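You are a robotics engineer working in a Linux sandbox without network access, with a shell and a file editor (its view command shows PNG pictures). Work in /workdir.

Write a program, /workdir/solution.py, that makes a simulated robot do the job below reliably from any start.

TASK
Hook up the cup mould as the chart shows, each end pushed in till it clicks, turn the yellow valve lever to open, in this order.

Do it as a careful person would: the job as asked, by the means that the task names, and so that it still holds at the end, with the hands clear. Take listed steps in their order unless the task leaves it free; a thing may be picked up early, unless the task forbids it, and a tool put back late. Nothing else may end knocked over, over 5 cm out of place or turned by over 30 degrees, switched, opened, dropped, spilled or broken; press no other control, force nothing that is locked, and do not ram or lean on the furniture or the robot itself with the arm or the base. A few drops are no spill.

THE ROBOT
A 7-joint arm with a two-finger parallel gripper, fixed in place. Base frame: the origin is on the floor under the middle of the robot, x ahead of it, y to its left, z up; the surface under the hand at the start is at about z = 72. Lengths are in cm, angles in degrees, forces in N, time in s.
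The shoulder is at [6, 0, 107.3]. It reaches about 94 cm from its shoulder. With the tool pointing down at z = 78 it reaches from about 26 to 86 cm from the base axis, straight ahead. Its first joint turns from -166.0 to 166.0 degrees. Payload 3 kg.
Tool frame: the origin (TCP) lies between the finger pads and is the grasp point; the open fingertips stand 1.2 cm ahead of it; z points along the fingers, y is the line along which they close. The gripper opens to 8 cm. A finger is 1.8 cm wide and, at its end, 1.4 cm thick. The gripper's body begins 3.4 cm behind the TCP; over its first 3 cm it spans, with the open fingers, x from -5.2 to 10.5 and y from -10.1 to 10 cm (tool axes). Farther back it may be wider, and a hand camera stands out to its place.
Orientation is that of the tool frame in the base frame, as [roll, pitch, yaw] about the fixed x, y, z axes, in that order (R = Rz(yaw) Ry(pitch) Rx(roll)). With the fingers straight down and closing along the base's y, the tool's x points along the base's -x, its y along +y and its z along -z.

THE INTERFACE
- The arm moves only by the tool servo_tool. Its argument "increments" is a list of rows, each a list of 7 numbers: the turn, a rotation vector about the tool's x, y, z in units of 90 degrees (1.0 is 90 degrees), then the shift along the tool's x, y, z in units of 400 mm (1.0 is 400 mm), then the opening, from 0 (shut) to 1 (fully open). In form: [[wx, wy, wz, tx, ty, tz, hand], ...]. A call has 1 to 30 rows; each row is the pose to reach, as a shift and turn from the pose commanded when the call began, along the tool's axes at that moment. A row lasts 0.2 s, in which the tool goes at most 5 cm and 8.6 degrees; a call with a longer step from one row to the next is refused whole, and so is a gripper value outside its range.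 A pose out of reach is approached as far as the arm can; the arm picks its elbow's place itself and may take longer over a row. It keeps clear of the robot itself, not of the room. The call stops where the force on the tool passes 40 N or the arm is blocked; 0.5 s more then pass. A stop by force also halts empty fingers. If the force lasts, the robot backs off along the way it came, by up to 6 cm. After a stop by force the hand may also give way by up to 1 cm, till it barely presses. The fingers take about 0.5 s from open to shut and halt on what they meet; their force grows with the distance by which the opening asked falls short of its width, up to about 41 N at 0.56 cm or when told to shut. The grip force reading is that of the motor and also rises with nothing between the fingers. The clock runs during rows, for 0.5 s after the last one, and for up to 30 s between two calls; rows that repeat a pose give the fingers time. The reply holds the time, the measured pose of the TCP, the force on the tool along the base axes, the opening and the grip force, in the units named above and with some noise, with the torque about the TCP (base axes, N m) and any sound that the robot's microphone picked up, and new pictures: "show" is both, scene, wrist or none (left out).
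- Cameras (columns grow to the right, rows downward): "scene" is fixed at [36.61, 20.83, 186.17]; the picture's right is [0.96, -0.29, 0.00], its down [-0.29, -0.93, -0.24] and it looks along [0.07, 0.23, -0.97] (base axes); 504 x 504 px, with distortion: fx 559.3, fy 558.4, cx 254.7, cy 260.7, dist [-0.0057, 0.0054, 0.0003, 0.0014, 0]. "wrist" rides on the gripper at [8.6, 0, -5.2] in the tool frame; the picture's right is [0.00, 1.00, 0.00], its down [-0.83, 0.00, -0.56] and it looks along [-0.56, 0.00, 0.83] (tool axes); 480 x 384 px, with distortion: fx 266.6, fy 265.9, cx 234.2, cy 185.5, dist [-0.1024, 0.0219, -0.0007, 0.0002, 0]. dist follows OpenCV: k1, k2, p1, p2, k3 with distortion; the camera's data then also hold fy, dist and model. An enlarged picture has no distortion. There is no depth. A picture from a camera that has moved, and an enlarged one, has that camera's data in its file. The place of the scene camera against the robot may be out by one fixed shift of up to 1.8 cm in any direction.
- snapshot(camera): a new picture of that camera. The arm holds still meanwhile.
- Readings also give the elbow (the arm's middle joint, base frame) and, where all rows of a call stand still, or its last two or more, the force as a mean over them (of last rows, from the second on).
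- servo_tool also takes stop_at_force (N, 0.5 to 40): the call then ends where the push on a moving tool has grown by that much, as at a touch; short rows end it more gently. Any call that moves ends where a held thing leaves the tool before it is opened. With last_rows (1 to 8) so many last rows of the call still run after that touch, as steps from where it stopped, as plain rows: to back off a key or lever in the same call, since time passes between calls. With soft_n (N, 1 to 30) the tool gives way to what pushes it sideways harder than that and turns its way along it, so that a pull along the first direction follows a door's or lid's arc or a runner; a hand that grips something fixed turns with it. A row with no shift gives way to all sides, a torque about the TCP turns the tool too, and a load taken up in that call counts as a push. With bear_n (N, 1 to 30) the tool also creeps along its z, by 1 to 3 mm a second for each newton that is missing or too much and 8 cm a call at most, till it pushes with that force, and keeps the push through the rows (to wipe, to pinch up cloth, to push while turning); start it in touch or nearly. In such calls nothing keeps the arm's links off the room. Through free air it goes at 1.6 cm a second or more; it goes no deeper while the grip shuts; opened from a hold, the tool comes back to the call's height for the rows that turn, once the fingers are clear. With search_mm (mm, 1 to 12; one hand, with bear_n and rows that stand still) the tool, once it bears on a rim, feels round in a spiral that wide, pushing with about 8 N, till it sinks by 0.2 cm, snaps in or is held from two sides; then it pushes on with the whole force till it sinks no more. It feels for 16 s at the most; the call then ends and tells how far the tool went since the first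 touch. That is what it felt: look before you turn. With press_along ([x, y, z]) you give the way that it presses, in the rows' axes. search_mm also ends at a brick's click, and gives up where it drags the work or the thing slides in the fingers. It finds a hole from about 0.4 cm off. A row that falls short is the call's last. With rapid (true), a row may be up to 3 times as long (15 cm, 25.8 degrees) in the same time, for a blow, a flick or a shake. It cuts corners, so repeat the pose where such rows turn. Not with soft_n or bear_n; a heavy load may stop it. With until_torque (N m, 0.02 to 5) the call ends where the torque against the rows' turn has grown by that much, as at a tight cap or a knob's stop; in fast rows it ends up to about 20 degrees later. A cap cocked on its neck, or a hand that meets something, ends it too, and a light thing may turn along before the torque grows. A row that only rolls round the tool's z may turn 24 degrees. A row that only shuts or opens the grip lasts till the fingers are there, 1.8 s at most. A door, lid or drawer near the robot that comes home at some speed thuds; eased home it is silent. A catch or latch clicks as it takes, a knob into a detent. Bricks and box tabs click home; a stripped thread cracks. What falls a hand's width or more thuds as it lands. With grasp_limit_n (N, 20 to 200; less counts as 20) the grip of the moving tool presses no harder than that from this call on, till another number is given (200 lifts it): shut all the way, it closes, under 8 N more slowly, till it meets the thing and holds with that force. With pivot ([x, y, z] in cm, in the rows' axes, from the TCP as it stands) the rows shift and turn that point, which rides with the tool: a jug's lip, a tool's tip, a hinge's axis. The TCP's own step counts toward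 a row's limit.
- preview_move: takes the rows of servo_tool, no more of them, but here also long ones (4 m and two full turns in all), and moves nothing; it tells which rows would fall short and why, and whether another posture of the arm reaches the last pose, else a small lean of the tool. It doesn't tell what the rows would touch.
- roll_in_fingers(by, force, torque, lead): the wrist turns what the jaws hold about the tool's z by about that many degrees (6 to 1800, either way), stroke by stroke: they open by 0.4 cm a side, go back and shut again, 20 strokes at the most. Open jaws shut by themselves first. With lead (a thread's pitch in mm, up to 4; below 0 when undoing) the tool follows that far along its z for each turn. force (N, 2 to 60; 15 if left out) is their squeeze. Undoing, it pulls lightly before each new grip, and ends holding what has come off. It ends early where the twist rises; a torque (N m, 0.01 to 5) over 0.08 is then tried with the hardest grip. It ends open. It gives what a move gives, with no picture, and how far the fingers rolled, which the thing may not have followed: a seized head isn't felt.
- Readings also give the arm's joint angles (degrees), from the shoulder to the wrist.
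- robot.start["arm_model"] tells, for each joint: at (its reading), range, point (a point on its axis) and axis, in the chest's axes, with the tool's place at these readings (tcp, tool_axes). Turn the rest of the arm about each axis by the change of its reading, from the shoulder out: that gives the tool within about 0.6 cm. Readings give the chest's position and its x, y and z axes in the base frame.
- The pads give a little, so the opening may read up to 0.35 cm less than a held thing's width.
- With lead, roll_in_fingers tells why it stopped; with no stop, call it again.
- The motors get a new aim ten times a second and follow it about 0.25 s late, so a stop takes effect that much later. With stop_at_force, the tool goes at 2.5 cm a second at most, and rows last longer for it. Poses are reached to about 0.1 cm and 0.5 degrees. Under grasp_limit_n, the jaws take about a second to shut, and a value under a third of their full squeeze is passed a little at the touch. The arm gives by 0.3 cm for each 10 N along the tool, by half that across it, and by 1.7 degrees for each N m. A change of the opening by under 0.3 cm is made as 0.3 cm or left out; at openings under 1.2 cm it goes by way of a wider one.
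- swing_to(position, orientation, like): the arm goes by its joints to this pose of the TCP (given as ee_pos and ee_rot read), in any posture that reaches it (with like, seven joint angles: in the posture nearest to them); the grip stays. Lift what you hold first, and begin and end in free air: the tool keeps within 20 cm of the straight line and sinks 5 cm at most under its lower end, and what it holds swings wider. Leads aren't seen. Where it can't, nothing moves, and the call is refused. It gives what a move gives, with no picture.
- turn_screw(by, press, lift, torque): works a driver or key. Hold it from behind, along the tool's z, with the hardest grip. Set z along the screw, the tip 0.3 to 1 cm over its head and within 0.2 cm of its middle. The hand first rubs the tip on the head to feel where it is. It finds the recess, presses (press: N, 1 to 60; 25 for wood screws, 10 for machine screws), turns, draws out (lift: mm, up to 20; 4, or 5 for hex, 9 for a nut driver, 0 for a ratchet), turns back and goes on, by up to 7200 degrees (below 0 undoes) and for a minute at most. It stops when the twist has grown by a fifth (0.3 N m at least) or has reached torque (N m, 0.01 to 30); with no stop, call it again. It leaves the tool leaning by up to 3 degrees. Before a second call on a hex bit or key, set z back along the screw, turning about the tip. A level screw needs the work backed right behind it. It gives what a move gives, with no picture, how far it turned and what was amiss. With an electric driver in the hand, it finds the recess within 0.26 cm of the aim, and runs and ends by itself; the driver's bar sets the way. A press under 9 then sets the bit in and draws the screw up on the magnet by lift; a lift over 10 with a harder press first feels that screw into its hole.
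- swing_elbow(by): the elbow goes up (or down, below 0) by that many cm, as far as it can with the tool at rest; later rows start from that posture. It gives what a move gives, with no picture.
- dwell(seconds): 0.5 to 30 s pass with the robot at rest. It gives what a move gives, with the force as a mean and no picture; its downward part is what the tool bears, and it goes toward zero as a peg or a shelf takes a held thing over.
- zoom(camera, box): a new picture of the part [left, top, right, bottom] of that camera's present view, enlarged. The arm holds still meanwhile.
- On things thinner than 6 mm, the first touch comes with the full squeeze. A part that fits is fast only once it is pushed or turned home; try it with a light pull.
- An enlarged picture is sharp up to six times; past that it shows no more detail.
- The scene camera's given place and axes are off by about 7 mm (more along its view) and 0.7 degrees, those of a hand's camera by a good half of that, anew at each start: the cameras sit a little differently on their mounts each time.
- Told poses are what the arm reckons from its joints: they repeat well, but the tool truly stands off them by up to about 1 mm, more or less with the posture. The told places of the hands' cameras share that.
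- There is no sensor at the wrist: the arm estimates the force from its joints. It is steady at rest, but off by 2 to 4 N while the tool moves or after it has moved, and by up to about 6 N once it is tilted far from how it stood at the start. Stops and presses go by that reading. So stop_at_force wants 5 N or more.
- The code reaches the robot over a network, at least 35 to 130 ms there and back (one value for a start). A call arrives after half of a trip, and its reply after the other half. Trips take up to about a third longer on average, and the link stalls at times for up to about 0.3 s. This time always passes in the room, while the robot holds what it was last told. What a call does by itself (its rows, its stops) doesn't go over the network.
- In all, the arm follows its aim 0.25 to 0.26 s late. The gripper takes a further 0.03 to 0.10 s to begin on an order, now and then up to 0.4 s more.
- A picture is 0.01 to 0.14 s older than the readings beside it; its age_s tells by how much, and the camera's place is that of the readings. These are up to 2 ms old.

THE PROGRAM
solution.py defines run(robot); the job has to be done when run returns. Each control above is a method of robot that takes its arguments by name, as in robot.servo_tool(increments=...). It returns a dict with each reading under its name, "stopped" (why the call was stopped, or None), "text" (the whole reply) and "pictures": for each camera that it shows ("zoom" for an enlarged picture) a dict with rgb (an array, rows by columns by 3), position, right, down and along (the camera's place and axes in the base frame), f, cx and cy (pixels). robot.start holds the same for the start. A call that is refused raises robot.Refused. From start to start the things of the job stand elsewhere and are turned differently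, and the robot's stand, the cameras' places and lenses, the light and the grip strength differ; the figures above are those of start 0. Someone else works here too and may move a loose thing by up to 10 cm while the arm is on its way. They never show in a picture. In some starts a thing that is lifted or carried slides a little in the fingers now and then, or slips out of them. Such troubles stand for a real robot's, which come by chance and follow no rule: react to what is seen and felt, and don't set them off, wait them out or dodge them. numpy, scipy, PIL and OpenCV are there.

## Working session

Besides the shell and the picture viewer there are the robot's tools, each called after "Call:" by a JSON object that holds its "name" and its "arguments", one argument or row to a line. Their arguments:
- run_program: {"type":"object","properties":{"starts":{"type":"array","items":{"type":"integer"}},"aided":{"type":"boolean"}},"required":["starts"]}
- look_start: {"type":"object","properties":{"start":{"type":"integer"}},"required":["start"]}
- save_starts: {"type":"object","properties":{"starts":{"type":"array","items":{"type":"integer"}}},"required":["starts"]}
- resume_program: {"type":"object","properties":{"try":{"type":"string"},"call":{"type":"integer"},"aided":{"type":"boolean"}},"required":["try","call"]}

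Start 0 reads:
clock: 0.0
ee_pos: [37.52, 30.59, 111.75]
ee_rot: [-180.0, 0.0, 180.0]
ft_force: [0.0, 0.0, 0.0]
wrist_torque: [0.0, 0.0, 0.0]
gripper_width: 8.0
grip_force: 0.0
joint angles: [42.7, -20.7, 1.3, 133.6, 0.5, 67.1, 43.7]
elbow: [3.3, -2.18, 139.79]
chest position: [0.01, -0.0, 107.3]
chest axes: [[1.0, 0.0004, 0.0], [-0.0004, 1.0, 0.0], [0.0, 0.0, 1.0]]
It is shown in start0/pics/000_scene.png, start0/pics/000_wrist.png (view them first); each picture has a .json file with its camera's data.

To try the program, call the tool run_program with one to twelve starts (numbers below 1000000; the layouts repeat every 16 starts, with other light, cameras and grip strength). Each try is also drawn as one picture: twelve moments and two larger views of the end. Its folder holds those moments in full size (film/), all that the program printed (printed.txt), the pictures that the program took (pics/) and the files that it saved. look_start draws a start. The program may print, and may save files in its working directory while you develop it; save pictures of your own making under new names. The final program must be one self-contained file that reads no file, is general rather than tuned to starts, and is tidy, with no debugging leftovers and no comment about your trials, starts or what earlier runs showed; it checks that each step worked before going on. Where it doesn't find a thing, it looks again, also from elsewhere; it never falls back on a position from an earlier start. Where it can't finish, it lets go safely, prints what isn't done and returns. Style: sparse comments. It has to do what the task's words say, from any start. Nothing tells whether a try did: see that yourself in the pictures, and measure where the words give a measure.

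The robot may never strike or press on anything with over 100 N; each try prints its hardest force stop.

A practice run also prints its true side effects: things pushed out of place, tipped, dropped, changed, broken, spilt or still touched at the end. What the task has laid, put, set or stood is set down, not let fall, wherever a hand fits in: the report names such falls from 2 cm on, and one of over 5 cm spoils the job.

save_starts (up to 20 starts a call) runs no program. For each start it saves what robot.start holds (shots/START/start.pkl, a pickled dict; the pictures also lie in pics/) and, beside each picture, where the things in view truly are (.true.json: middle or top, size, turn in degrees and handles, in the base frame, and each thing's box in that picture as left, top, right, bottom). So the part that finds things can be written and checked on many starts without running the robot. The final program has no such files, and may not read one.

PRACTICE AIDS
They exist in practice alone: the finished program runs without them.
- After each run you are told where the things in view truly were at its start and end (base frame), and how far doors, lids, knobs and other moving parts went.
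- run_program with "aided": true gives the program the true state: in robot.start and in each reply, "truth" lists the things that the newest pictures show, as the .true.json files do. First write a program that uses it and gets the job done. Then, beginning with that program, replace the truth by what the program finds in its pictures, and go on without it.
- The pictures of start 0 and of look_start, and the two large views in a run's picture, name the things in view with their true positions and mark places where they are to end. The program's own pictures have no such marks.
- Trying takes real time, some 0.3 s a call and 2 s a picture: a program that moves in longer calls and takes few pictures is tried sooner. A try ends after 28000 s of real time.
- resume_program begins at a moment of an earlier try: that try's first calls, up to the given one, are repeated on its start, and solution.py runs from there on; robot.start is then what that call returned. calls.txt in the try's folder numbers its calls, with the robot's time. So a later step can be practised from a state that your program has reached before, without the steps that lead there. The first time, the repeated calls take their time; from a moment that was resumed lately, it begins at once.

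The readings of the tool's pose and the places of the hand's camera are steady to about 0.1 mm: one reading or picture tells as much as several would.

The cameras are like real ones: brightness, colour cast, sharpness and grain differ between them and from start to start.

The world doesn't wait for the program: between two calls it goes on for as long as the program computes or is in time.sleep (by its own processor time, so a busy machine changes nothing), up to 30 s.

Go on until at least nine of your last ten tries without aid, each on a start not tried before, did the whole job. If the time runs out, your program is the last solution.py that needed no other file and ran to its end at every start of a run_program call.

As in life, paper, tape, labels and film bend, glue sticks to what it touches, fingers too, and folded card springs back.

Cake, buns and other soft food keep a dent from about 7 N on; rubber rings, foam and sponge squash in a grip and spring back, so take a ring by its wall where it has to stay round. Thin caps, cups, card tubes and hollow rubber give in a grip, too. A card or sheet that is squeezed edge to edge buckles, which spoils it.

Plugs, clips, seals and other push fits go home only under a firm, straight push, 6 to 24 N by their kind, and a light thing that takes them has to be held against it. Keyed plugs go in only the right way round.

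```bash
cd /workdir; ls -laR . | head -50; cat start0/pics/*.json; nproc; free -g; python3 -c "import cv2, scipy, numpy, sys; print(cv2.__version__, scipy.__version__, numpy.__version__, sys.version)"; pip list 2>/dev/null
```

```text
.:
total 16
drwxr-xr-x  4 agent agent 4096 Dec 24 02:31 .
drwxr-xr-x 22 root  root  4096 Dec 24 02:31 ..
drwxr-xr-x  2 agent agent 4096 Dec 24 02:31 pics
drwxr-xr-x  3 agent agent 4096 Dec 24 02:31 start0

./pics:
total 8
drwxr-xr-x 2 agent agent 4096 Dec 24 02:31 .
drwxr-xr-x 4 agent agent 4096 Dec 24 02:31 ..

./start0:
total 12
drwxr-xr-x 3 agent agent 4096 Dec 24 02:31 .
drwxr-xr-x 4 agent agent 4096 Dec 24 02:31 ..
drwxr-xr-x 2 agent agent 4096 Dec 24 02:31 pics

./start0/pics:
total 744
drwxr-xr-x 2 agent agent   4096 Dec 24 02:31 .
drwxr-xr-x 3 agent agent   4096 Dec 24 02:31 ..
-rw-r--r-- 1 agent agent    274 Jan  1  1970 000_scene.json
-rw-r--r-- 1 agent agent 431279 Jan  1  1970 000_scene.png
-rw-r--r-- 1 agent agent    271 Jan  1  1970 000_wrist.json
-rw-r--r-- 1 agent agent 307466 Jan  1  1970 000_wrist.png
{"position": [36.61, 20.83, 186.17], "right": [0.9556, -0.2948, 0.0], "down": [-0.2862, -0.9279, -0.2388], "along": [0.0704, 0.2281, -0.9711], "f": 559.3, "cx": 254.7, "cy": 260.7, "fy": 558.4, "dist": [-0.0057, 0.0054, 0.0003, 0.0014, 0], "model": "radial", "age_s": 0.015}{"position": [28.83, 30.64, 117.01], "right": [-0.0009, 1.0, -0.0007], "down": [0.8273, 0.0012, 0.5616], "along": [0.5616, -0.0, -0.8273], "f": 266.6, "cx": 234.2, "cy": 185.5, "fy": 265.9, "dist": [-0.1024, 0.0219, -0.0007, 0.0002, 0], "model": "radial", "age_s": 0.045}2
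               total        used        free      shared  buff/cache   available
Mem:               3           0           3           0           0           3
Swap:              0           0           0
4.12.0 1.16.1 2.3.5 3.13.15 (main, Aug  5 2026, 12:25:43) [GCC 15.3.0]
```

View /workdir/start0/pics/000_scene.png

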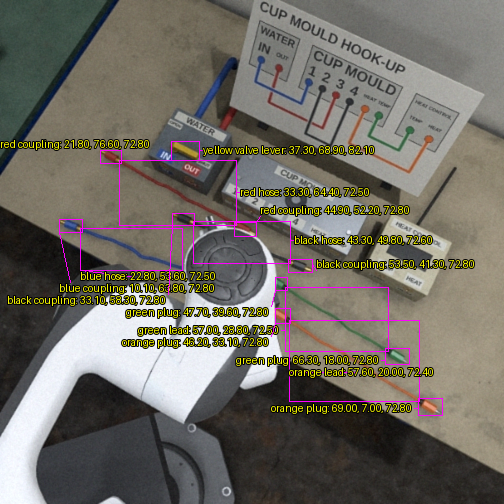

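View /workdir/start0/pics/000_wrist.png

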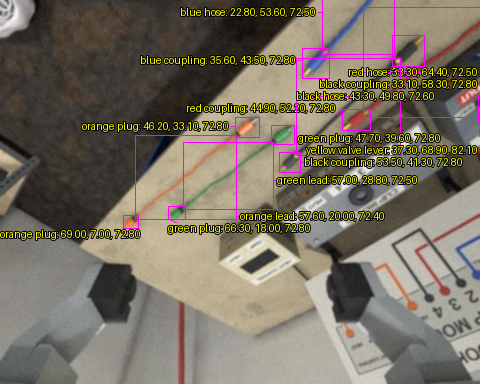

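Call:
{"name": "save_starts", "arguments": {
  "starts": [0,1,2,3,4,5,6,7,8,9,10,11,12,13,14,15]
}}

```text
shots/0: start.pkl, pics/000_scene.true.json, pics/000_wrist.true.json
shots/1: start.pkl, pics/000_scene.true.json, pics/000_wrist.true.json
shots/2: start.pkl, pics/000_scene.true.json, pics/000_wrist.true.json
shots/3: start.pkl, pics/000_scene.true.json, pics/000_wrist.true.json
shots/4: start.pkl, pics/000_scene.true.json, pics/000_wrist.true.json
shots/5: start.pkl, pics/000_scene.true.json, pics/000_wrist.true.json
shots/6: start.pkl, pics/000_scene.true.json, pics/000_wrist.true.json
shots/7: start.pkl, pics/000_scene.true.json, pics/000_wrist.true.json
shots/8: start.pkl, pics/000_scene.true.json, pics/000_wrist.true.json
shots/9: start.pkl, pics/000_scene.true.json, pics/000_wrist.true.json
shots/10: start.pkl, pics/000_scene.true.json, pics/000_wrist.true.json
shots/11: start.pkl, pics/000_scene.true.json, pics/000_wrist.true.json
shots/12: start.pkl, pics/000_scene.true.json, pics/000_wrist.true.json
shots/13: start.pkl, pics/000_scene.true.json, pics/000_wrist.true.json
shots/14: start.pkl, pics/000_scene.true.json, pics/000_wrist.true.json
shots/15: start.pkl, pics/000_scene.true.json, pics/000_wrist.true.json
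```

Call:
{"name": "look_start", "arguments": {
  "start": 1
}}

```text
clock: 0.0
ee_pos: [44.39, 32.96, 115.28]
ee_rot: [-180.0, 0.0, -180.0]
ft_force: [0.0, 0.0, 0.0]
wrist_torque: [0.0, 0.0, 0.0]
gripper_width: 8.0
grip_force: 0.2
joint angles: [40.1, -9.9, 0.5, 117.7, 0.0, 72.2, 40.6]
elbow: [8.0, 1.78, 139.79]
chest position: [-0.0, -0.01, 107.3]
chest axes: [[1.0, 0.0, 0.0], [0.0, 1.0, 0.0], [0.0, 0.0, 1.0]]
pictures: runs/002_start1/pics/000_scene.png, runs/002_start1/pics/000_wrist.png
```

```bash
cd /workdir; ls -R shots/0 runs; cat shots/0/pics/000_scene.true.json; echo; python3 -c "
import pickle
d=pickle.load(open('shots/0/start.pkl','rb'))
for k,v in d.items():
    if k=='pictures':
        for c,p in v.items(): print(c,{a:(b.shape if hasattr(b,'shape') else b) for a,b in p.items()})
    else: print(k,v)
"
```

```text
runs:
002_start1

runs/002_start1:
pics

runs/002_start1/pics:
000_scene.json
000_scene.png
000_wrist.json
000_wrist.png

shots/0:
pics
start.pkl

shots/0/pics:
000_scene.json
000_scene.png
000_scene.true.json
000_wrist.json
000_wrist.png
000_wrist.true.json
{"time_s": 0.0, "things": [{"name": "red hose", "centre": [33.3, 64.4, 72.5], "corners": [[43.3, 53.9, 72.8], [23.3, 74.9, 72.8], [23.3, 74.9, 72.8], [43.3, 53.9, 72.8]], "top_z": 72.9, "box": [119, 160, 236, 225]}, {"name": "red coupling", "centre": [21.8, 76.6, 72.8], "size": [1.7, 1.7, 5.0], "yaw": 106.0, "tilt": 90, "foot_top_z": [72.0, 73.7], "box": [100, 150, 121, 163]}, {"name": "red coupling", "centre": [44.9, 52.2, 72.8], "size": [1.7, 1.7, 5.0], "yaw": -42.0, "tilt": 90, "foot_top_z": [72.0, 73.7], "box": [234, 222, 256, 236]}, {"name": "blue hose", "centre": [22.8, 53.6, 72.5], "corners": [[33.8, 45.0, 72.8], [11.9, 62.4, 72.8], [11.9, 62.4, 72.8], [33.8, 45.0, 72.8]], "top_z":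 72.9, "box": [80, 228, 182, 270]}, {"name": "blue coupling", "centre": [10.1, 63.8, 72.8], "size": [1.7, 1.7, 5.0], "yaw": -150.0, "tilt": 90, "foot_top_z": [72.0, 73.7], "box": [59, 219, 82, 232]}, {"name": "blue coupling", "centre": [35.6, 43.5, 72.8], "size": [1.7, 1.7, 5.0], "yaw": -84.0, "tilt": 90, "foot_top_z": [72.0, 73.7]}, {"name": "black hose", "centre": [43.3, 49.8, 72.6], "corners": [[51.8, 42.8, 72.8], [34.9, 56.8, 72.8], [34.9, 56.8, 72.8], [51.8, 42.8, 72.8]], "top_z": 72.9, "box": [193, 221, 290, 263]}, {"name": "black coupling", "centre": [33.1, 58.3, 72.8], "size": [1.7, 1.7, 5.0], "yaw": -39.0, "tilt": 90, "foot_top_z": [72.0, 73.7], "box": [172, 213, 194, 225]}, {"name": "black coupling", "centre": [53.5, 41.3, 72.8], "size": [1.7, 1.7, 5.0], "yaw": 140.0, "tilt": 90, "foot_top_z": [72.0, 73.7], "box": [288, 259, 312, 272]}, {"name": "green lead", "centre": [57.0, 28.8, 72.5], "corners": [[49.2, 37.9, 72.8], [49.2, 37.9, 72.8], [64.9, 19.7, 72.8], [64.9, 19.7, 72.8]], "top_z": 72.9, "box": [285, 287, 388, 351]}, {"name": "green plug", "centre": [47.7, 39.6, 72.8], "size": [1.7, 1.7, 4.9], "yaw": 30.0, "tilt": 90, "foot_top_z": [72.0, 73.7], "box": [275, 277, 287, 290]}, {"name": "green plug", "centre": [66.3, 18.0, 72.8], "size": [1.7, 1.7, 4.9], "yaw": 49.0, "tilt": 90, "foot_top_z": [72.0, 73.7], "box": [385, 348, 409, 364]}, {"name": "orange lead", "centre": [57.6, 20.0, 72.4], "corners": [[47.7, 31.3, 72.8], [47.7, 31.3, 72.8], [67.5, 8.7, 72.8], [67.5, 8.7, 72.8]], "top_z": 72.9, "box": [289, 320, 419, 401]}, {"name": "orange plug", "centre": [46.2, 33.1, 72.8], "size": [1.7, 1.7, 5.0], "yaw": 38.0, "tilt": 90, "foot_top_z": [72.0, 73.7], "box": [275, 308, 290, 323]}, {"name": "orange plug", "centre": [69.0, 7.0, 72.8], "size": [1.7, 1.7, 5.0],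 "yaw": 47.0, "tilt": 90, "foot_top_z": [72.0, 73.7], "box": [418, 398, 442, 415]}, {"name": "yellow valve lever", "centre": [37.3, 68.9, 82.1], "handles": [[38.4, 67.8, 82.2]], "moves": "turns", "axis": [0.0, 0.0, 1.0], "pivot": [35.8, 70.4, 81.0], "now": 0.0, "shut_open": [0.0, 90.0], "box": [171, 141, 199, 160]}]}
stopped None
text clock: 0.0
ee_pos: [37.52, 30.59, 111.75]
ee_rot: [-180.0, 0.0, 180.0]
ft_force: [0.0, 0.0, 0.0]
wrist_torque: [0.0, 0.0, 0.0]
gripper_width: 8.0
grip_force: 0.0
joint angles: [42.7, -20.7, 1.3, 133.6, 0.5, 67.1, 43.7]
elbow: [3.3, -2.18, 139.79]
chest position: [0.01, -0.0, 107.3]
chest axes: [[1.0, 0.0004, 0.0], [-0.0004, 1.0, 0.0], [0.0, 0.0, 1.0]]
clock 0.0
ee_pos [37.52, 30.59, 111.75]
ee_rot [-180.0, 0.0, 180.0]
ft_force [0.0, 0.0, 0.0]
wrist_torque [0.0, 0.0, 0.0]
gripper_width 8.0
grip_force 0.0
joint angles [42.7, -20.7, 1.3, 133.6, 0.5, 67.1, 43.7]
elbow [3.3, -2.18, 139.79]
chest position [0.01, -0.0, 107.3]
chest axes [[1.0, 0.0004, 0.0], [-0.0004, 1.0, 0.0], [0.0, 0.0, 1.0]]
scene {'position': (3,), 'right': (3,), 'down': (3,), 'along': (3,), 'f': 559.3, 'cx': 254.7, 'cy': 260.7, 'fy': 558.4, 'dist': (5,), 'model': 'radial', 'age_s': 0.015, 'rgb': (504, 504, 3)}
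wrist {'position': (3,), 'right': (3,), 'down': (3,), 'along': (3,), 'f': 266.6, 'cx': 234.2, 'cy': 185.5, 'fy': 265.9, 'dist': (5,), 'model': 'radial', 'age_s': 0.045, 'rgb': (384, 480, 3)}
arm_model {'at': [42.71, -20.73, 1.25, 133.6, 0.49, 67.1, 43.67], 'range': [[-164.0, 164.0], [-99.0, 99.0], [-164.0, 164.0], [6.0, 174.0], [-164.0, 164.0], [-33.0, 179.0], [-209.0, 119.0]], 'point': [[6.0, 0.0, 0.0], [6.0, 0.0, 0.0], [-2.22, -7.59, 29.55], [3.33, -2.22, 32.47], [31.18, 24.48, 25.15], [31.18, 24.48, 25.15], [37.54, 30.57, 14.45]], 'axis': [[0.0, 0.0, 1.0], [-0.6783, 0.7348, 0.0], [-0.2601, -0.2401, 0.9353], [-0.6931, 0.7208, -0.0077], [0.6662, 0.6365, -0.3888], [-0.6908, 0.7231, 0.0002], [0.0002, 0.0004, -1.0]], 'slides': [False, False, False, False, False, False, False], 'tcp': [37.55, 30.57, 4.45], 'tool_axes': [[-1.0, -0.0003, -0.0001], [-0.0003, 1.0, 0.0004], [0.0002, 0.0004, -1.0]]}
```

```bash
cd /workdir; mkdir -p tmp; python3 -c "
import pickle,numpy as np,cv2
for g in range(4):
    ims=[]
    for s in range(4*g,4*g+4):
        d=pickle.load(open(f'shots/{s}/start.pkl','rb'))
        im=d['pictures']['scene']['rgb'][:,:,::-1]
        im=cv2.resize(im,None,fx=1.5,fy=1.5,interpolation=cv2.INTER_CUBIC)
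        cv2.putText(im,str(s),(10,30),0,1,(0,255,255),2)
        ims.append(im)
    cv2.imwrite(f'tmp/sc{g}.png',np.vstack([np.hstack(ims[:2]),np.hstack(ims[2:])]))
"
```

```text
(no output)
```

View /workdir/tmp/sc0.png

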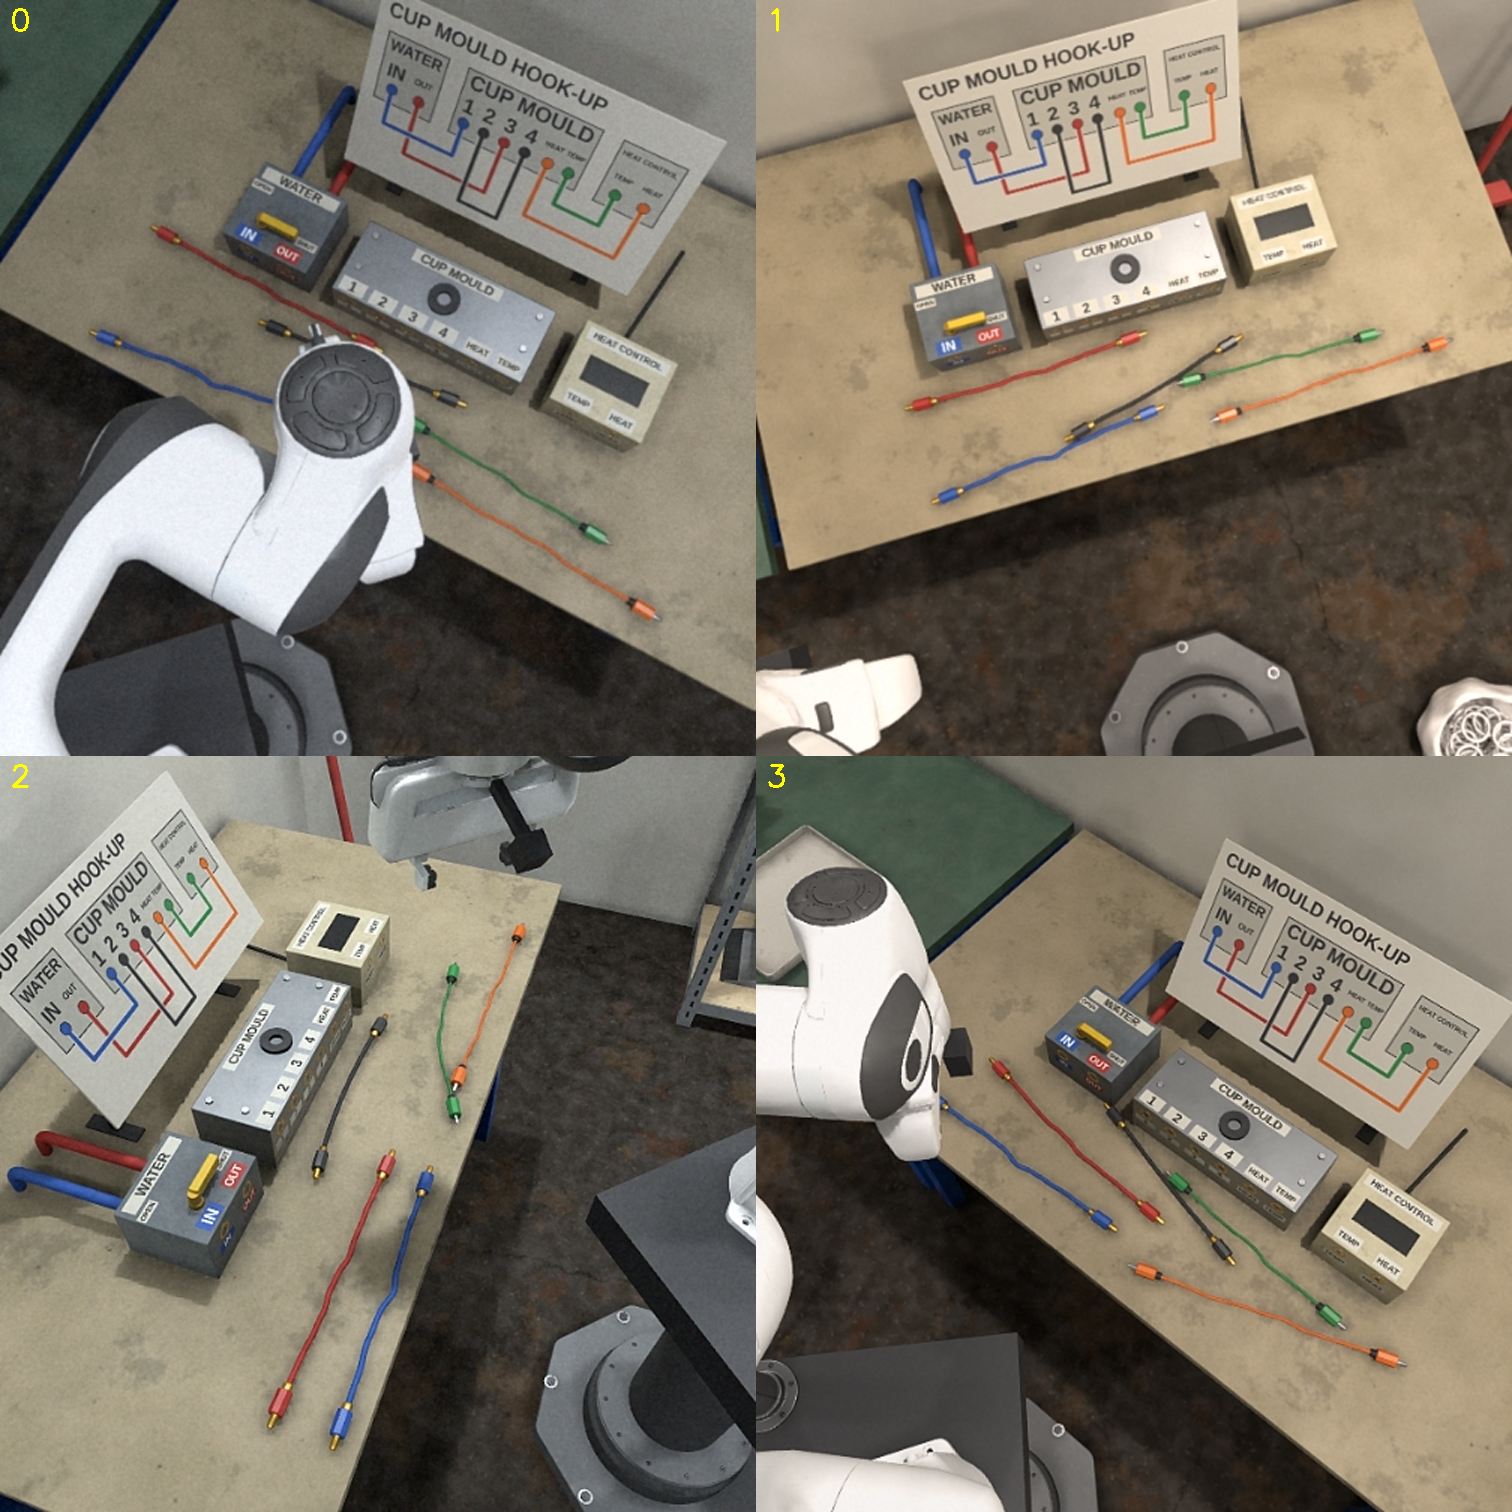

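View /workdir/tmp/sc1.png

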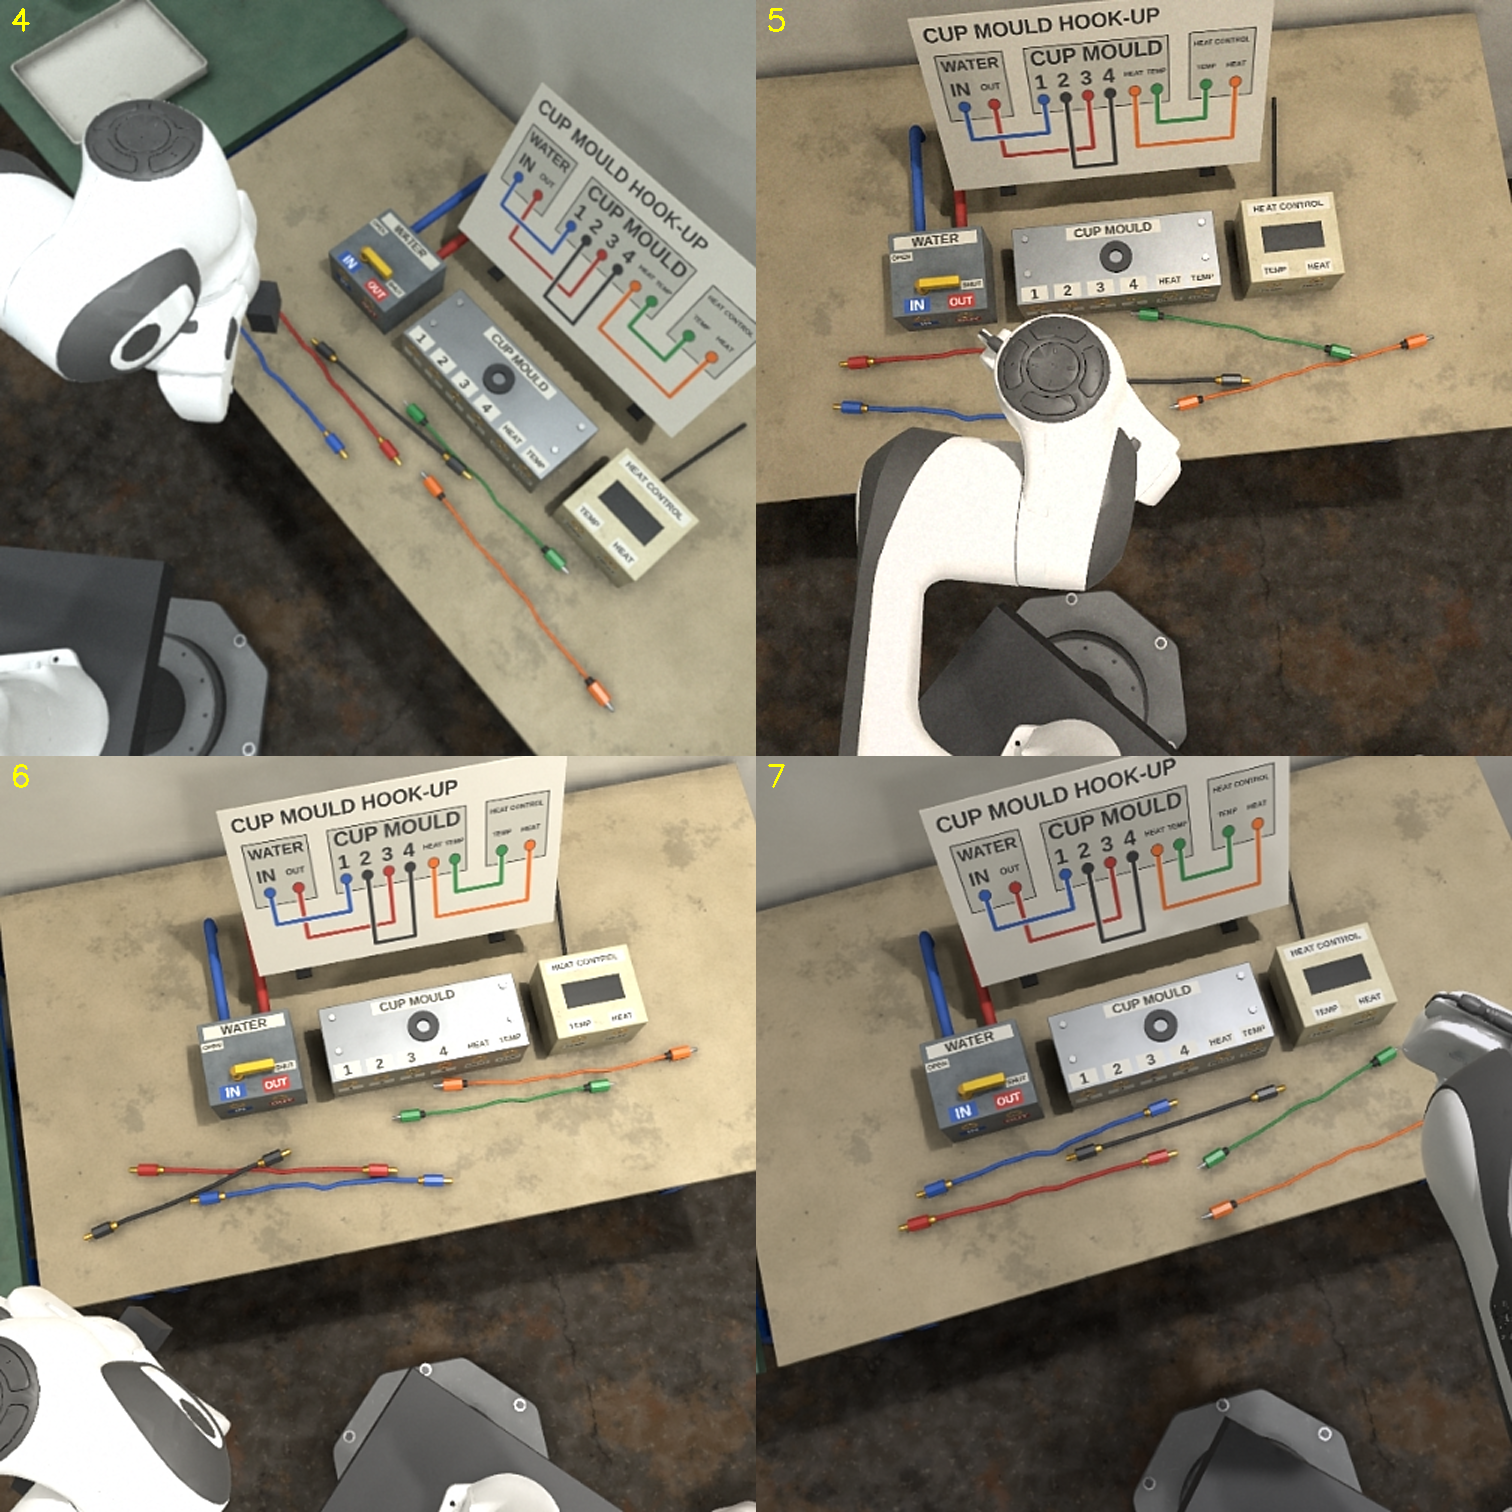

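View /workdir/tmp/sc2.png

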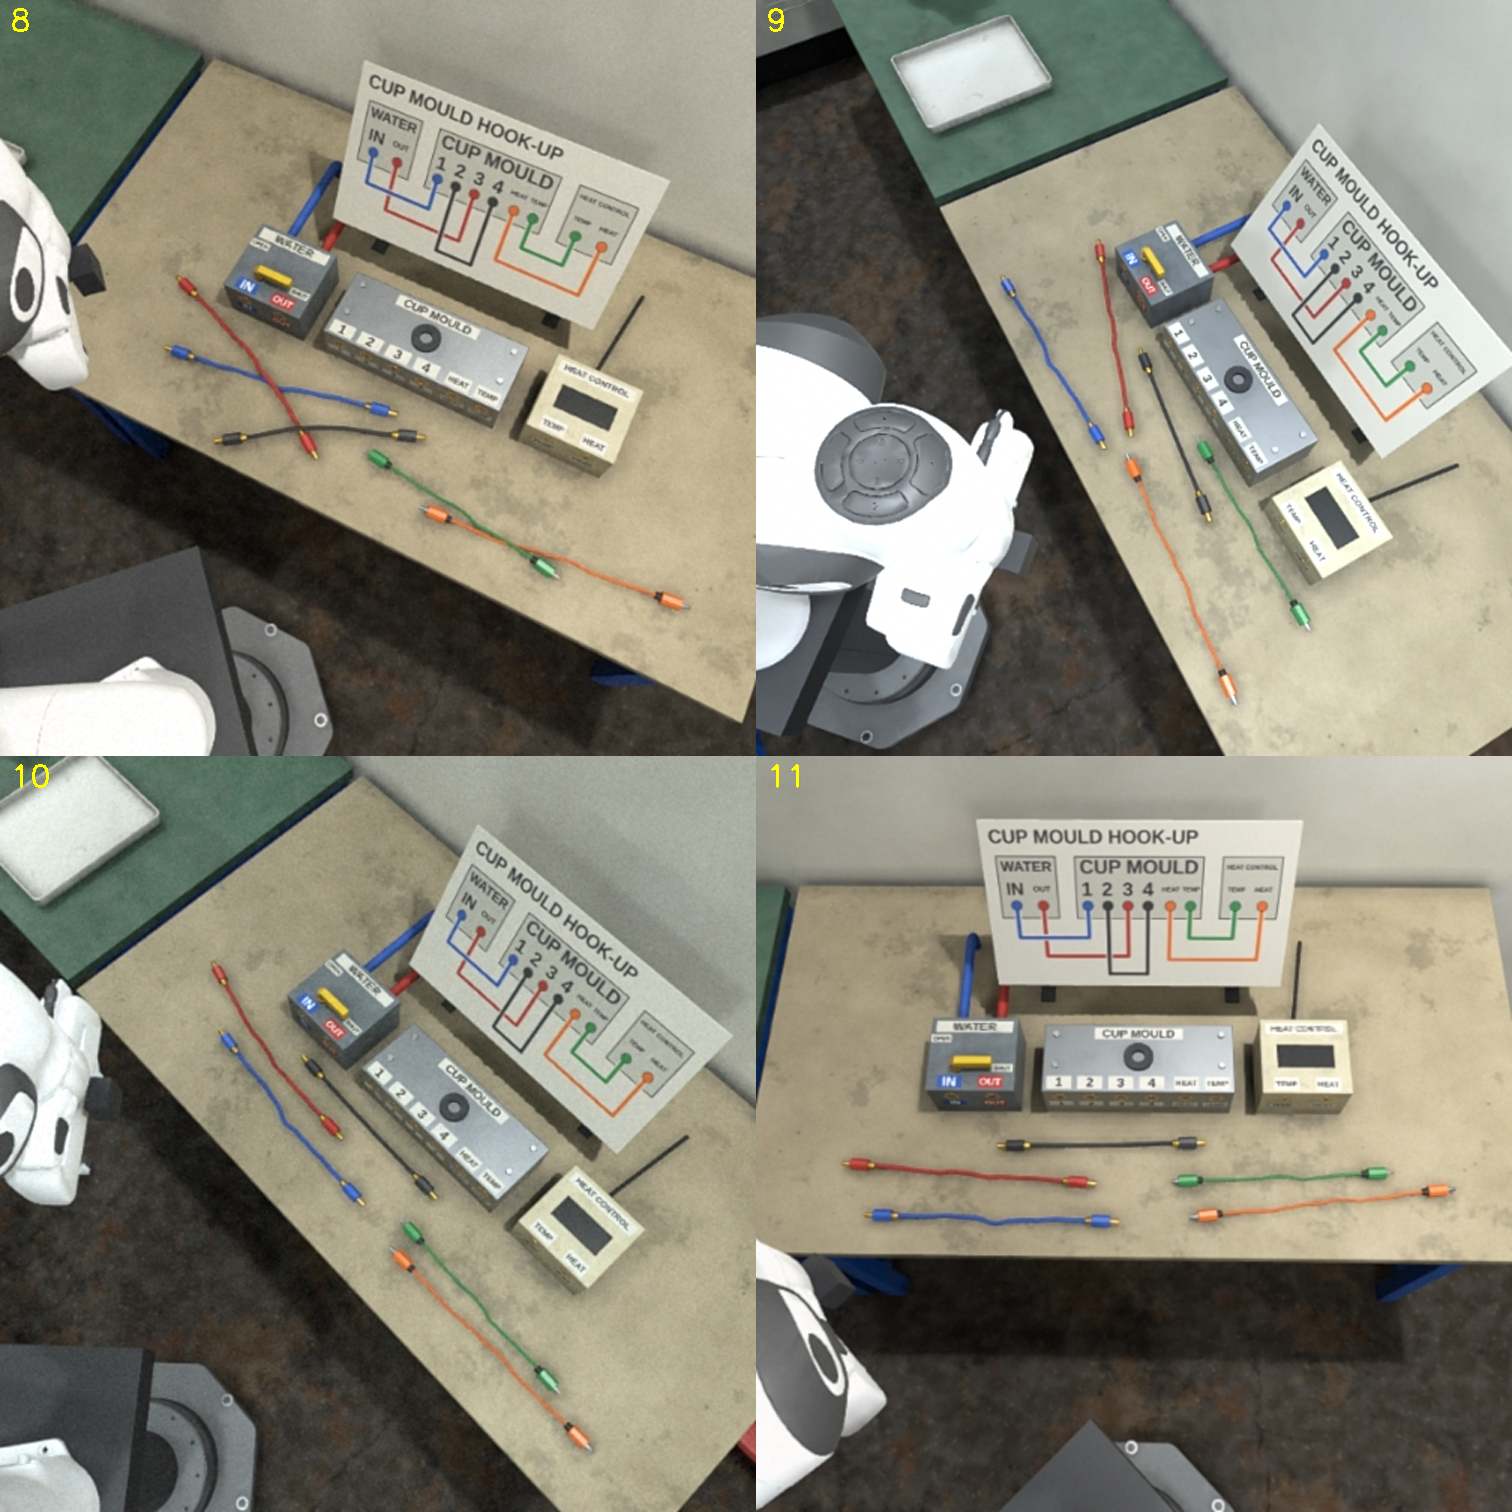

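View /workdir/tmp/sc3.png

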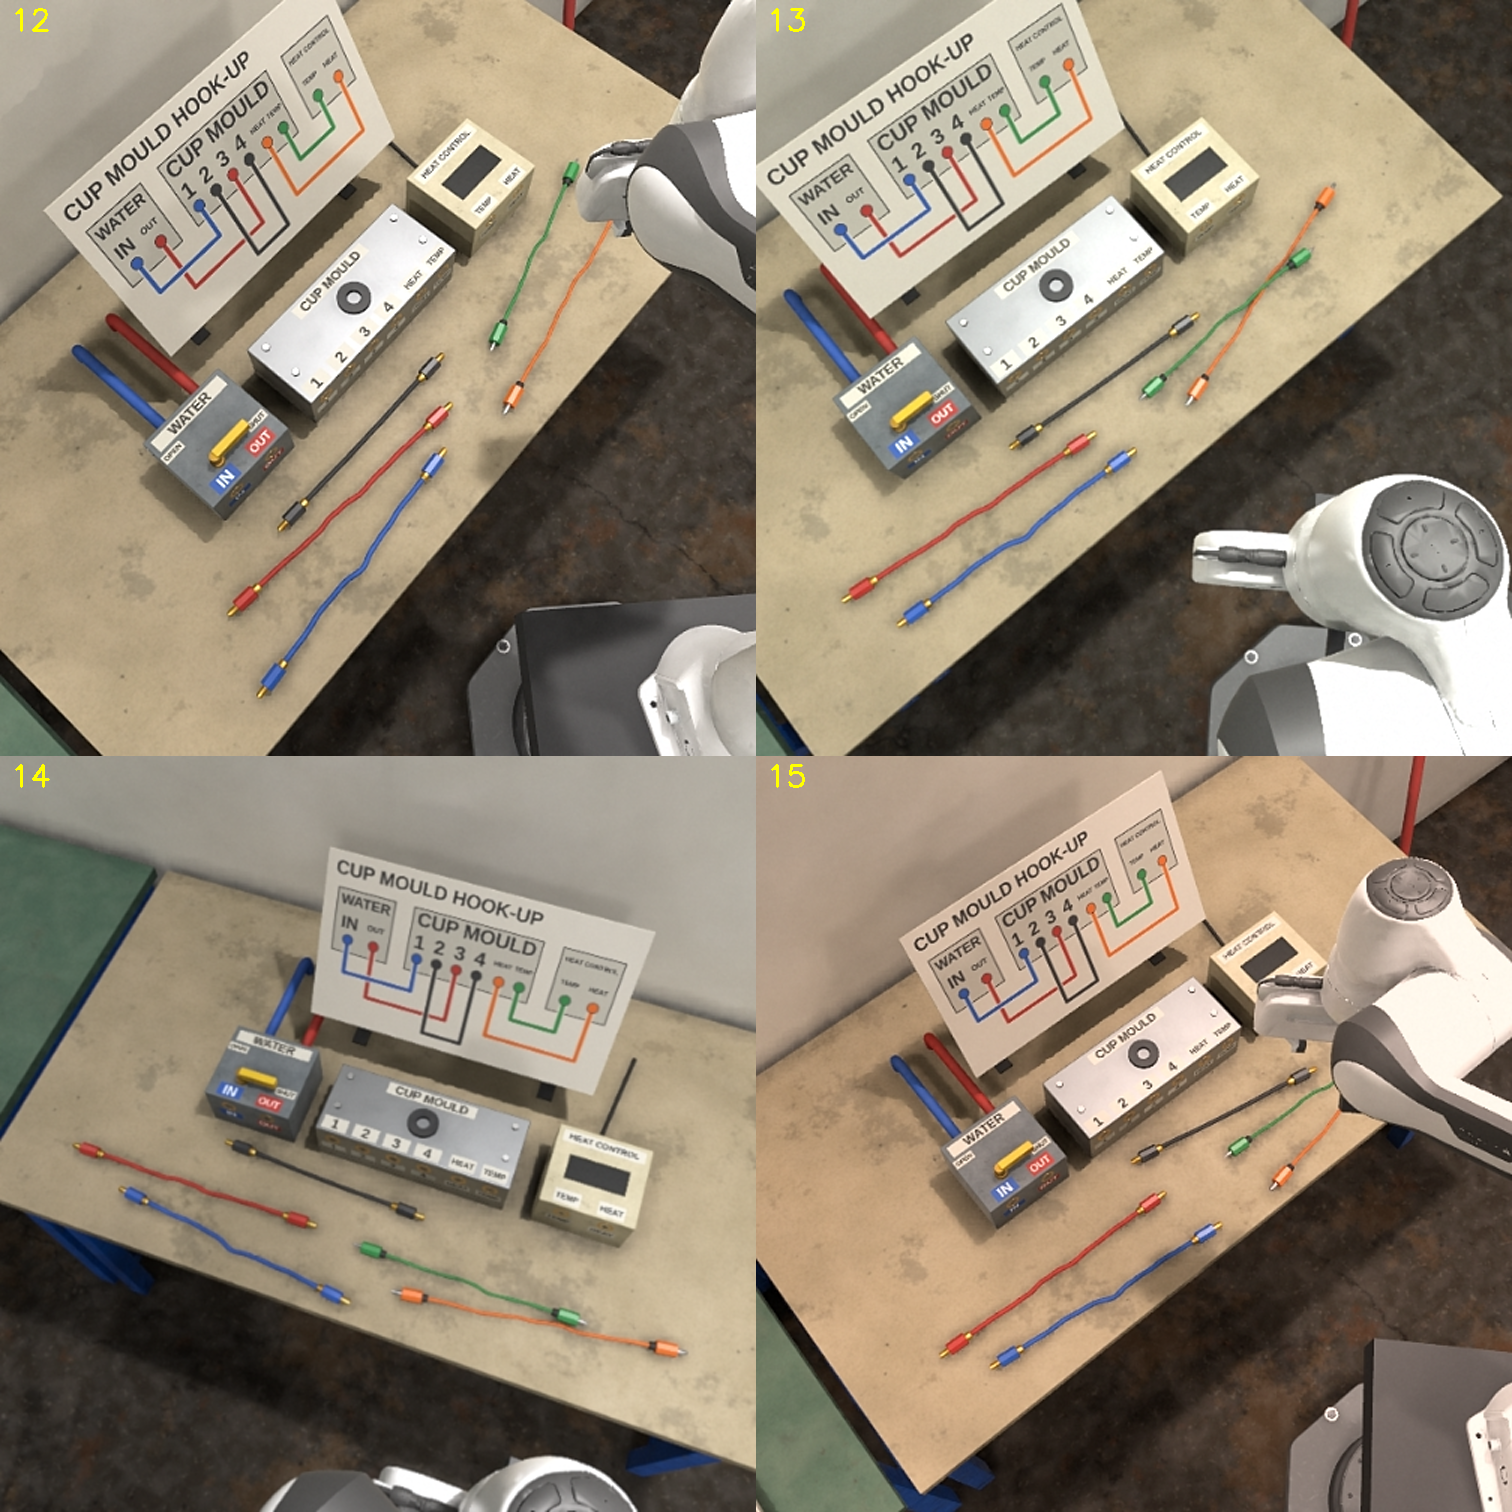

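```bash
cd /workdir; cat > tmp/geo.py <<'E'
import pickle,json,numpy as np
np.set_printoptions(precision=1,suppress=True,linewidth=200)
for s in range(16):
    d=pickle.load(open(f'shots/{s}/start.pkl','rb'))
    T=json.load(open(f'shots/{s}/pics/000_scene.true.json'))['things']+json.load(open(f'shots/{s}/pics/000_wrist.true.json'))['things']
    lv=[t for t in T if 'lever' in t['name']][0]
    p=np.array(lv['pivot']);h=np.array(lv['handles'][0])
    u=(h-p)[:2];u/=np.linalg.norm(u);v=np.array([-u[1],u[0]])
    print(s,'ee',d['ee_pos'],d['ee_rot'],'chest',d['chest position'],'pivot',p,'ang %.1f'%np.degrees(np.arctan2(u[1],u[0])),'robot in fix',np.array([-p[:2]@u,-p[:2]@v]), 'cam',d['pictures']['scene']['position'],d['pictures']['scene']['f'], d['pictures']['wrist']['f'])
    seen=set()
    for t in T:
        if 'size' in t:
            k=tuple(t['centre'])
            if k in seen: continue
            seen.add(k)
            c=np.array(t['centre'])-p
            print('    ',t['name'][:8],np.array([c[:2]@u,c[:2]@v,t['centre'][2]]),end='')
    print()
E
python3 tmp/geo.py
```

```text
0 ee [37.52, 30.59, 111.75] [-180.0, 0.0, 180.0] chest [0.01, -0.0, 107.3] pivot [35.8 70.4 81. ] ang -45.0 robot in fix [ 24.5 -75.1] cam [ 36.6  20.8 186.2] 559.3 266.6
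     red coup [-14.3  -5.5  72.8]     red coup [19.3 -6.4 72.8]     blue cou [-13.5 -22.8  72.8]     blue cou [ 18.9 -19.2  72.8]     black co [  6.6 -10.5  72.8]     black co [33.1 -8.1 72.8]     green pl [ 30.2 -13.4  72.8]     green pl [ 58.6 -15.5  72.8]     orange p [ 33.7 -19.   72.8]     orange p [ 68.3 -21.4  72.8]
1 ee [44.39, 32.96, 115.28] [-180.0, 0.0, -180.0] chest [-0.0, -0.01, 107.3] pivot [85.1 19.5 81. ] ang -90.0 robot in fix [ 19.5 -85.1] cam [ 50.7   0.5 188.9] 514.4 266.6
     red coup [-8.5 -7.7 72.8]     red coup [25.  -6.6 72.8]     blue cou [ -8.  -22.2  72.8]     blue cou [ 24.4 -18.4  72.8]     black co [ 13.4 -18.4  72.8]     black co [ 39.1 -11.6  72.8]     green pl [ 31.6 -15.4  72.8]     green pl [ 60.1 -16.4  72.8]     orange p [ 35.2 -22.1  72.8]     orange p [ 69.8 -20.6  72.8]
2 ee [36.4, 32.06, 111.85] [-180.0, 0.0, 180.0] chest [-0.01, -0.01, 107.3] pivot [32.2 66.9 81. ] ang -45.0 robot in fix [ 24.5 -70.1] cam [-22.   69.4 158. ] 532.6 266.6
     red coup [-16.1 -16.5  72.8]     red coup [ 17.5 -17.   72.8]     blue cou [-16.1 -23.4  72.8]     blue cou [ 16.6 -22.6  72.8]     black co [14.8 -8.6 72.8]     black co [41.3 -7.6 72.8]     green pl [ 29.3 -22.6  72.8]     green pl [ 56.4 -14.6  72.8]     orange p [ 34.9 -21.6  72.8]     orange p [ 69.5 -22.1  72.8]
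3 ee [12.48, 40.7, 107.22] [-180.0, 0.0, -180.0] chest [-0.01, -0.01, 107.29] pivot [28.7 63.4 81. ] ang -45.0 robot in fix [ 24.5 -65.1] cam [ 28.7  -0.1 177.2] 510.0 266.6
     red coup [-9.4 -9.5 72.8]     red coup [ 24.  -13.5  72.8]     blue cou [-13.2 -19.8  72.8]     blue cou [ 19.4 -18.8  72.8]     black co [ 9.8 -4.6 72.8]     black co [ 35.4 -11.7  72.8]     green pl [24.  -7.2 72.8]     green pl [52.3 -9.9 72.8]     orange p [ 28.5 -20.9  72.8]     orange p [ 61.3 -10.   72.8]
4 ee [30.09, 38.05, 113.99] [-180.0, 0.0, 180.0] chest [0.02, 0.0, 107.3] pivot [39.3 66.9 81. ] ang -45.0 robot in fix [ 19.5 -75.1] cam [ 46.1   9.2 182. ] 521.4 266.6
     red coup [-10.3 -13.3  72.8]     red coup [ 23.3 -14.8  72.8]     blue cou [ 17.5 -20.2  72.8]     black co [  4.7 -12.2  72.8]     black co [31.1 -8.9 72.8]     green pl [21.  -8.3 72.8]     green pl [49.5 -7.5 72.8]     orange p [ 30.7 -13.4  72.8]     orange p [ 65.3 -15.1  72.8]
5 ee [40.48, 23.47, 110.17] [-180.0, 0.0, 180.0] chest [0.0, -0.01, 107.3] pivot [42.8 56.3 81. ] ang -45.0 robot in fix [  9.5 -70.1] cam [ 36.6  14.1 185.5] 540.3 266.6
     red coup [-12.   -7.6  72.8]     red coup [21.7 -7.4 72.8]     blue cou [-13.1 -13.9  72.8]     blue cou [ 19.1 -19.   72.8]     black co [ 15.1 -12.4  72.8]     black co [ 41.4 -15.6  72.8]     green pl [30.2 -4.7 72.8]     green pl [ 57.4 -13.   72.8]     orange p [ 34.4 -18.2  72.8]     orange p [ 68.5 -12.5  72.8]
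6 ee [4.12, 44.1, 114.61] [180.0, 0.0, -179.9] chest [-0.0, 0.01, 107.3] pivot [35.8 63.4 81. ] ang -46.1 robot in fix [ 20.8 -69.8] cam [ 19.7  27.8 188.3] 541.6 266.6
     red coup [-15.9  -9.3  72.8]     red coup [ 17.2 -15.3  72.8]     blue cou [ -7.7 -14.9  72.8]     blue cou [ 24.7 -18.2  72.8]     black co [-23.3 -16.8  72.8]     black co [  2.5 -10.8  72.9]     green pl [22.6 -8.1 72.8]     green pl [51.2 -8.7 72.8]     orange p [29.6 -4.6 72.8]     orange p [64.  -5.9 72.8]
7 ee [50.05, 19.12, 116.69] [180.0, 0.0, -180.0] chest [-0.01, 0.0, 107.29] pivot [35.8 70.4 81. ] ang -45.0 robot in fix [ 24.5 -75.1] cam [ 20.6  35.8 180.6] 541.9 266.6
     red coup [-11.6 -13.2  72.8]     red coup [ 22.1 -13.4  72.8]     blue cou [-8.3 -9.2 72.8]     blue cou [24.2 -6.8 72.8]     black co [ 12.3 -10.   72.8]     black co [38.9 -8.9 72.8]     green pl [ 28.7 -15.7  72.8]     green pl [56.3 -8.3 72.8]     orange p [ 27.4 -22.6  72.8]     orange p [ 61.8 -18.2  72.8]
8 ee [15.8, 39.28, 113.3] [-180.0, 0.0, -179.7] chest [0.0, -0.01, 107.31] pivot [35.8 56.3 81. ] ang -46.1 robot in fix [ 15.7 -64.8] cam [ 35.6  -3.8 185.4] 525.5 266.6
     red coup [-12.7  -3.8  72.8]     red coup [ 17.7 -17.9  72.9]     blue cou [ -7.4 -14.1  72.8]     blue cou [24.6 -8.  72.8]     black co [  7.  -22.6  72.9]     black co [30.1 -9.8 72.9]     green pl [ 27.5 -15.   72.8]     green pl [ 55.8 -18.2  72.8]     orange p [ 38.7 -18.4  72.8]     orange p [ 73.  -14.2  72.8]
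9 ee [43.99, 13.67, 112.96] [180.0, 0.1, 179.9] chest [-0.01, -0.01, 107.3] pivot [42.9 70.4 81. ] ang -46.1 robot in fix [ 21.  -79.7] cam [ 60.5   7.1 177. ] 459.6 266.6
     red coup [-9.6 -4.4 72.8]     red coup [ 22.3 -14.7  72.8]     blue cou [-10.4 -22.   72.8]     blue cou [ 22.2 -20.2  72.8]     black co [13.6 -7.3 72.8]     black co [ 40.  -10.6  72.8]     green pl [31.9 -6.  72.8]     green pl [60.4 -6.  72.8]     orange p [ 29.5 -17.5  72.8]     orange p [ 63.9 -20.2  72.8]
10 ee [18.2, 42.43, 110.18] [180.0, 0.0, -180.0] chest [0.01, 0.0, 107.29] pivot [39.3 74.  81. ] ang -45.0 robot in fix [ 24.5 -80.1] cam [ 50.3  15.5 186.8] 518.5 266.6
     red coup [-18.9  -7.   72.8]     red coup [ 14.3 -11.7  72.8]     blue cou [ -8.2 -13.9  72.8]     blue cou [ 24.3 -16.5  72.8]     black co [ 4.5 -7.  72.8]     black co [31.  -7.8 72.8]     green pl [ 34.4 -14.1  72.8]     green pl [ 62.9 -15.1  72.8]     orange p [ 36.3 -18.1  72.8]     orange p [ 70.9 -17.5  72.8]
11 ee [6.46, 40.83, 116.59] [179.9, -0.1, -179.9] chest [0.01, -0.0, 107.3] pivot [35.8 70.4 81. ] ang -45.0 robot in fix [ 24.5 -75.1] cam [ 20.7  16.  183.2] 514.1 266.6
     red coup [-15.6 -12.6  72.8]     red coup [ 18.  -15.1  72.8]     blue cou [-11.1 -20.4  72.8]     blue cou [ 21.6 -21.   72.8]     black co [ 7.6 -9.3 72.8]     black co [34.2 -8.8 72.8]     green pl [ 33.7 -14.7  72.8]     green pl [ 62.2 -13.2  72.8]     orange p [ 36.5 -19.9  72.8]     orange p [ 70.8 -15.8  72.8]
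12 ee [47.8, 8.38, 108.74] [180.0, 0.0, 180.0] chest [0.02, -0.02, 107.3] pivot [35.8 56.3 81. ] ang -45.0 robot in fix [ 14.5 -65.1] cam [  7.9  38.5 179.3] 570.7 266.6
     red coup [ -9.9 -12.3  72.8]     red coup [ 23.6 -15.1  72.8]     blue cou [-14.2 -21.   72.8]     blue cou [ 18.2 -18.8  72.8]     black co [ 1.6 -9.6 72.8]     black co [ 28.1 -10.   72.8]     green pl [ 37.5 -13.9  72.8]     green pl [64.8 -6.  72.8]     orange p [ 31.7 -20.9  72.8]     orange p [ 65.7 -14.4  72.8]
13 ee [27.42, 25.59, 113.53] [-180.0, 0.2, -179.9] chest [0.0, 0.01, 107.33] pivot [42.9 70.4 81. ] ang -46.1 robot in fix [ 21.  -79.7] cam [ 22.8  40.3 184.7] 565.5 266.6
     red coup [-17.  -11.7  72.8]     red coup [ 16.5 -14.5  72.8]     blue cou [-13.4 -18.5  72.8]     blue cou [ 19.3 -19.8  72.8]     black co [11.4 -9.3 72.8]     black co [ 38.  -10.5  72.8]     green pl [ 28.7 -14.7  72.8]     green pl [ 57.1 -13.3  72.9]     orange p [ 33.2 -18.8  72.8]     orange p [66.2 -8.5 72.8]
14 ee [39.53, -27.44, 110.74] [180.0, -0.2, -179.9] chest [-0.01, -0.01, 107.29] pivot [85.1 19.5 81. ] ang -90.0 robot in fix [ 19.5 -85.1] cam [ 36.9 -18.4 182.1] 538.6 266.6
     red coup [-19.6 -14.9  72.8]     red coup [ 14.1 -14.8  72.8]     blue cou [ -9.9 -19.2  72.8]     blue cou [ 22.4 -23.2  72.8]     black co [ 1.5 -7.1 72.8]     black co [28.  -8.5 72.8]     green pl [ 24.7 -15.5  72.8]     green pl [ 53.2 -15.5  72.8]     orange p [ 32.1 -19.8  72.8]     orange p [ 66.4 -15.3  72.8]
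15 ee [38.62, 34.05, 114.09] [-180.0, 0.0, -179.9] chest [0.01, 0.01, 107.29] pivot [32.2 74.  81. ] ang -45.0 robot in fix [ 29.6 -75.1] cam [-13.6  50.7 212.5] 687.3 266.6
     red coup [-18.5 -13.4  72.8]     red coup [ 15.  -14.3  72.8]     blue cou [-14.1 -19.1  72.8]     blue cou [ 18.2 -22.6  72.8]     black co [19.1 -8.2 72.8]     black co [ 45.3 -12.9  72.8]     green pl [ 30.1 -15.6  72.8]     green pl [ 58.5 -16.8  72.8]     orange p [ 31.9 -23.1  72.8]     orange p [ 66.  -17.3  72.8]
```

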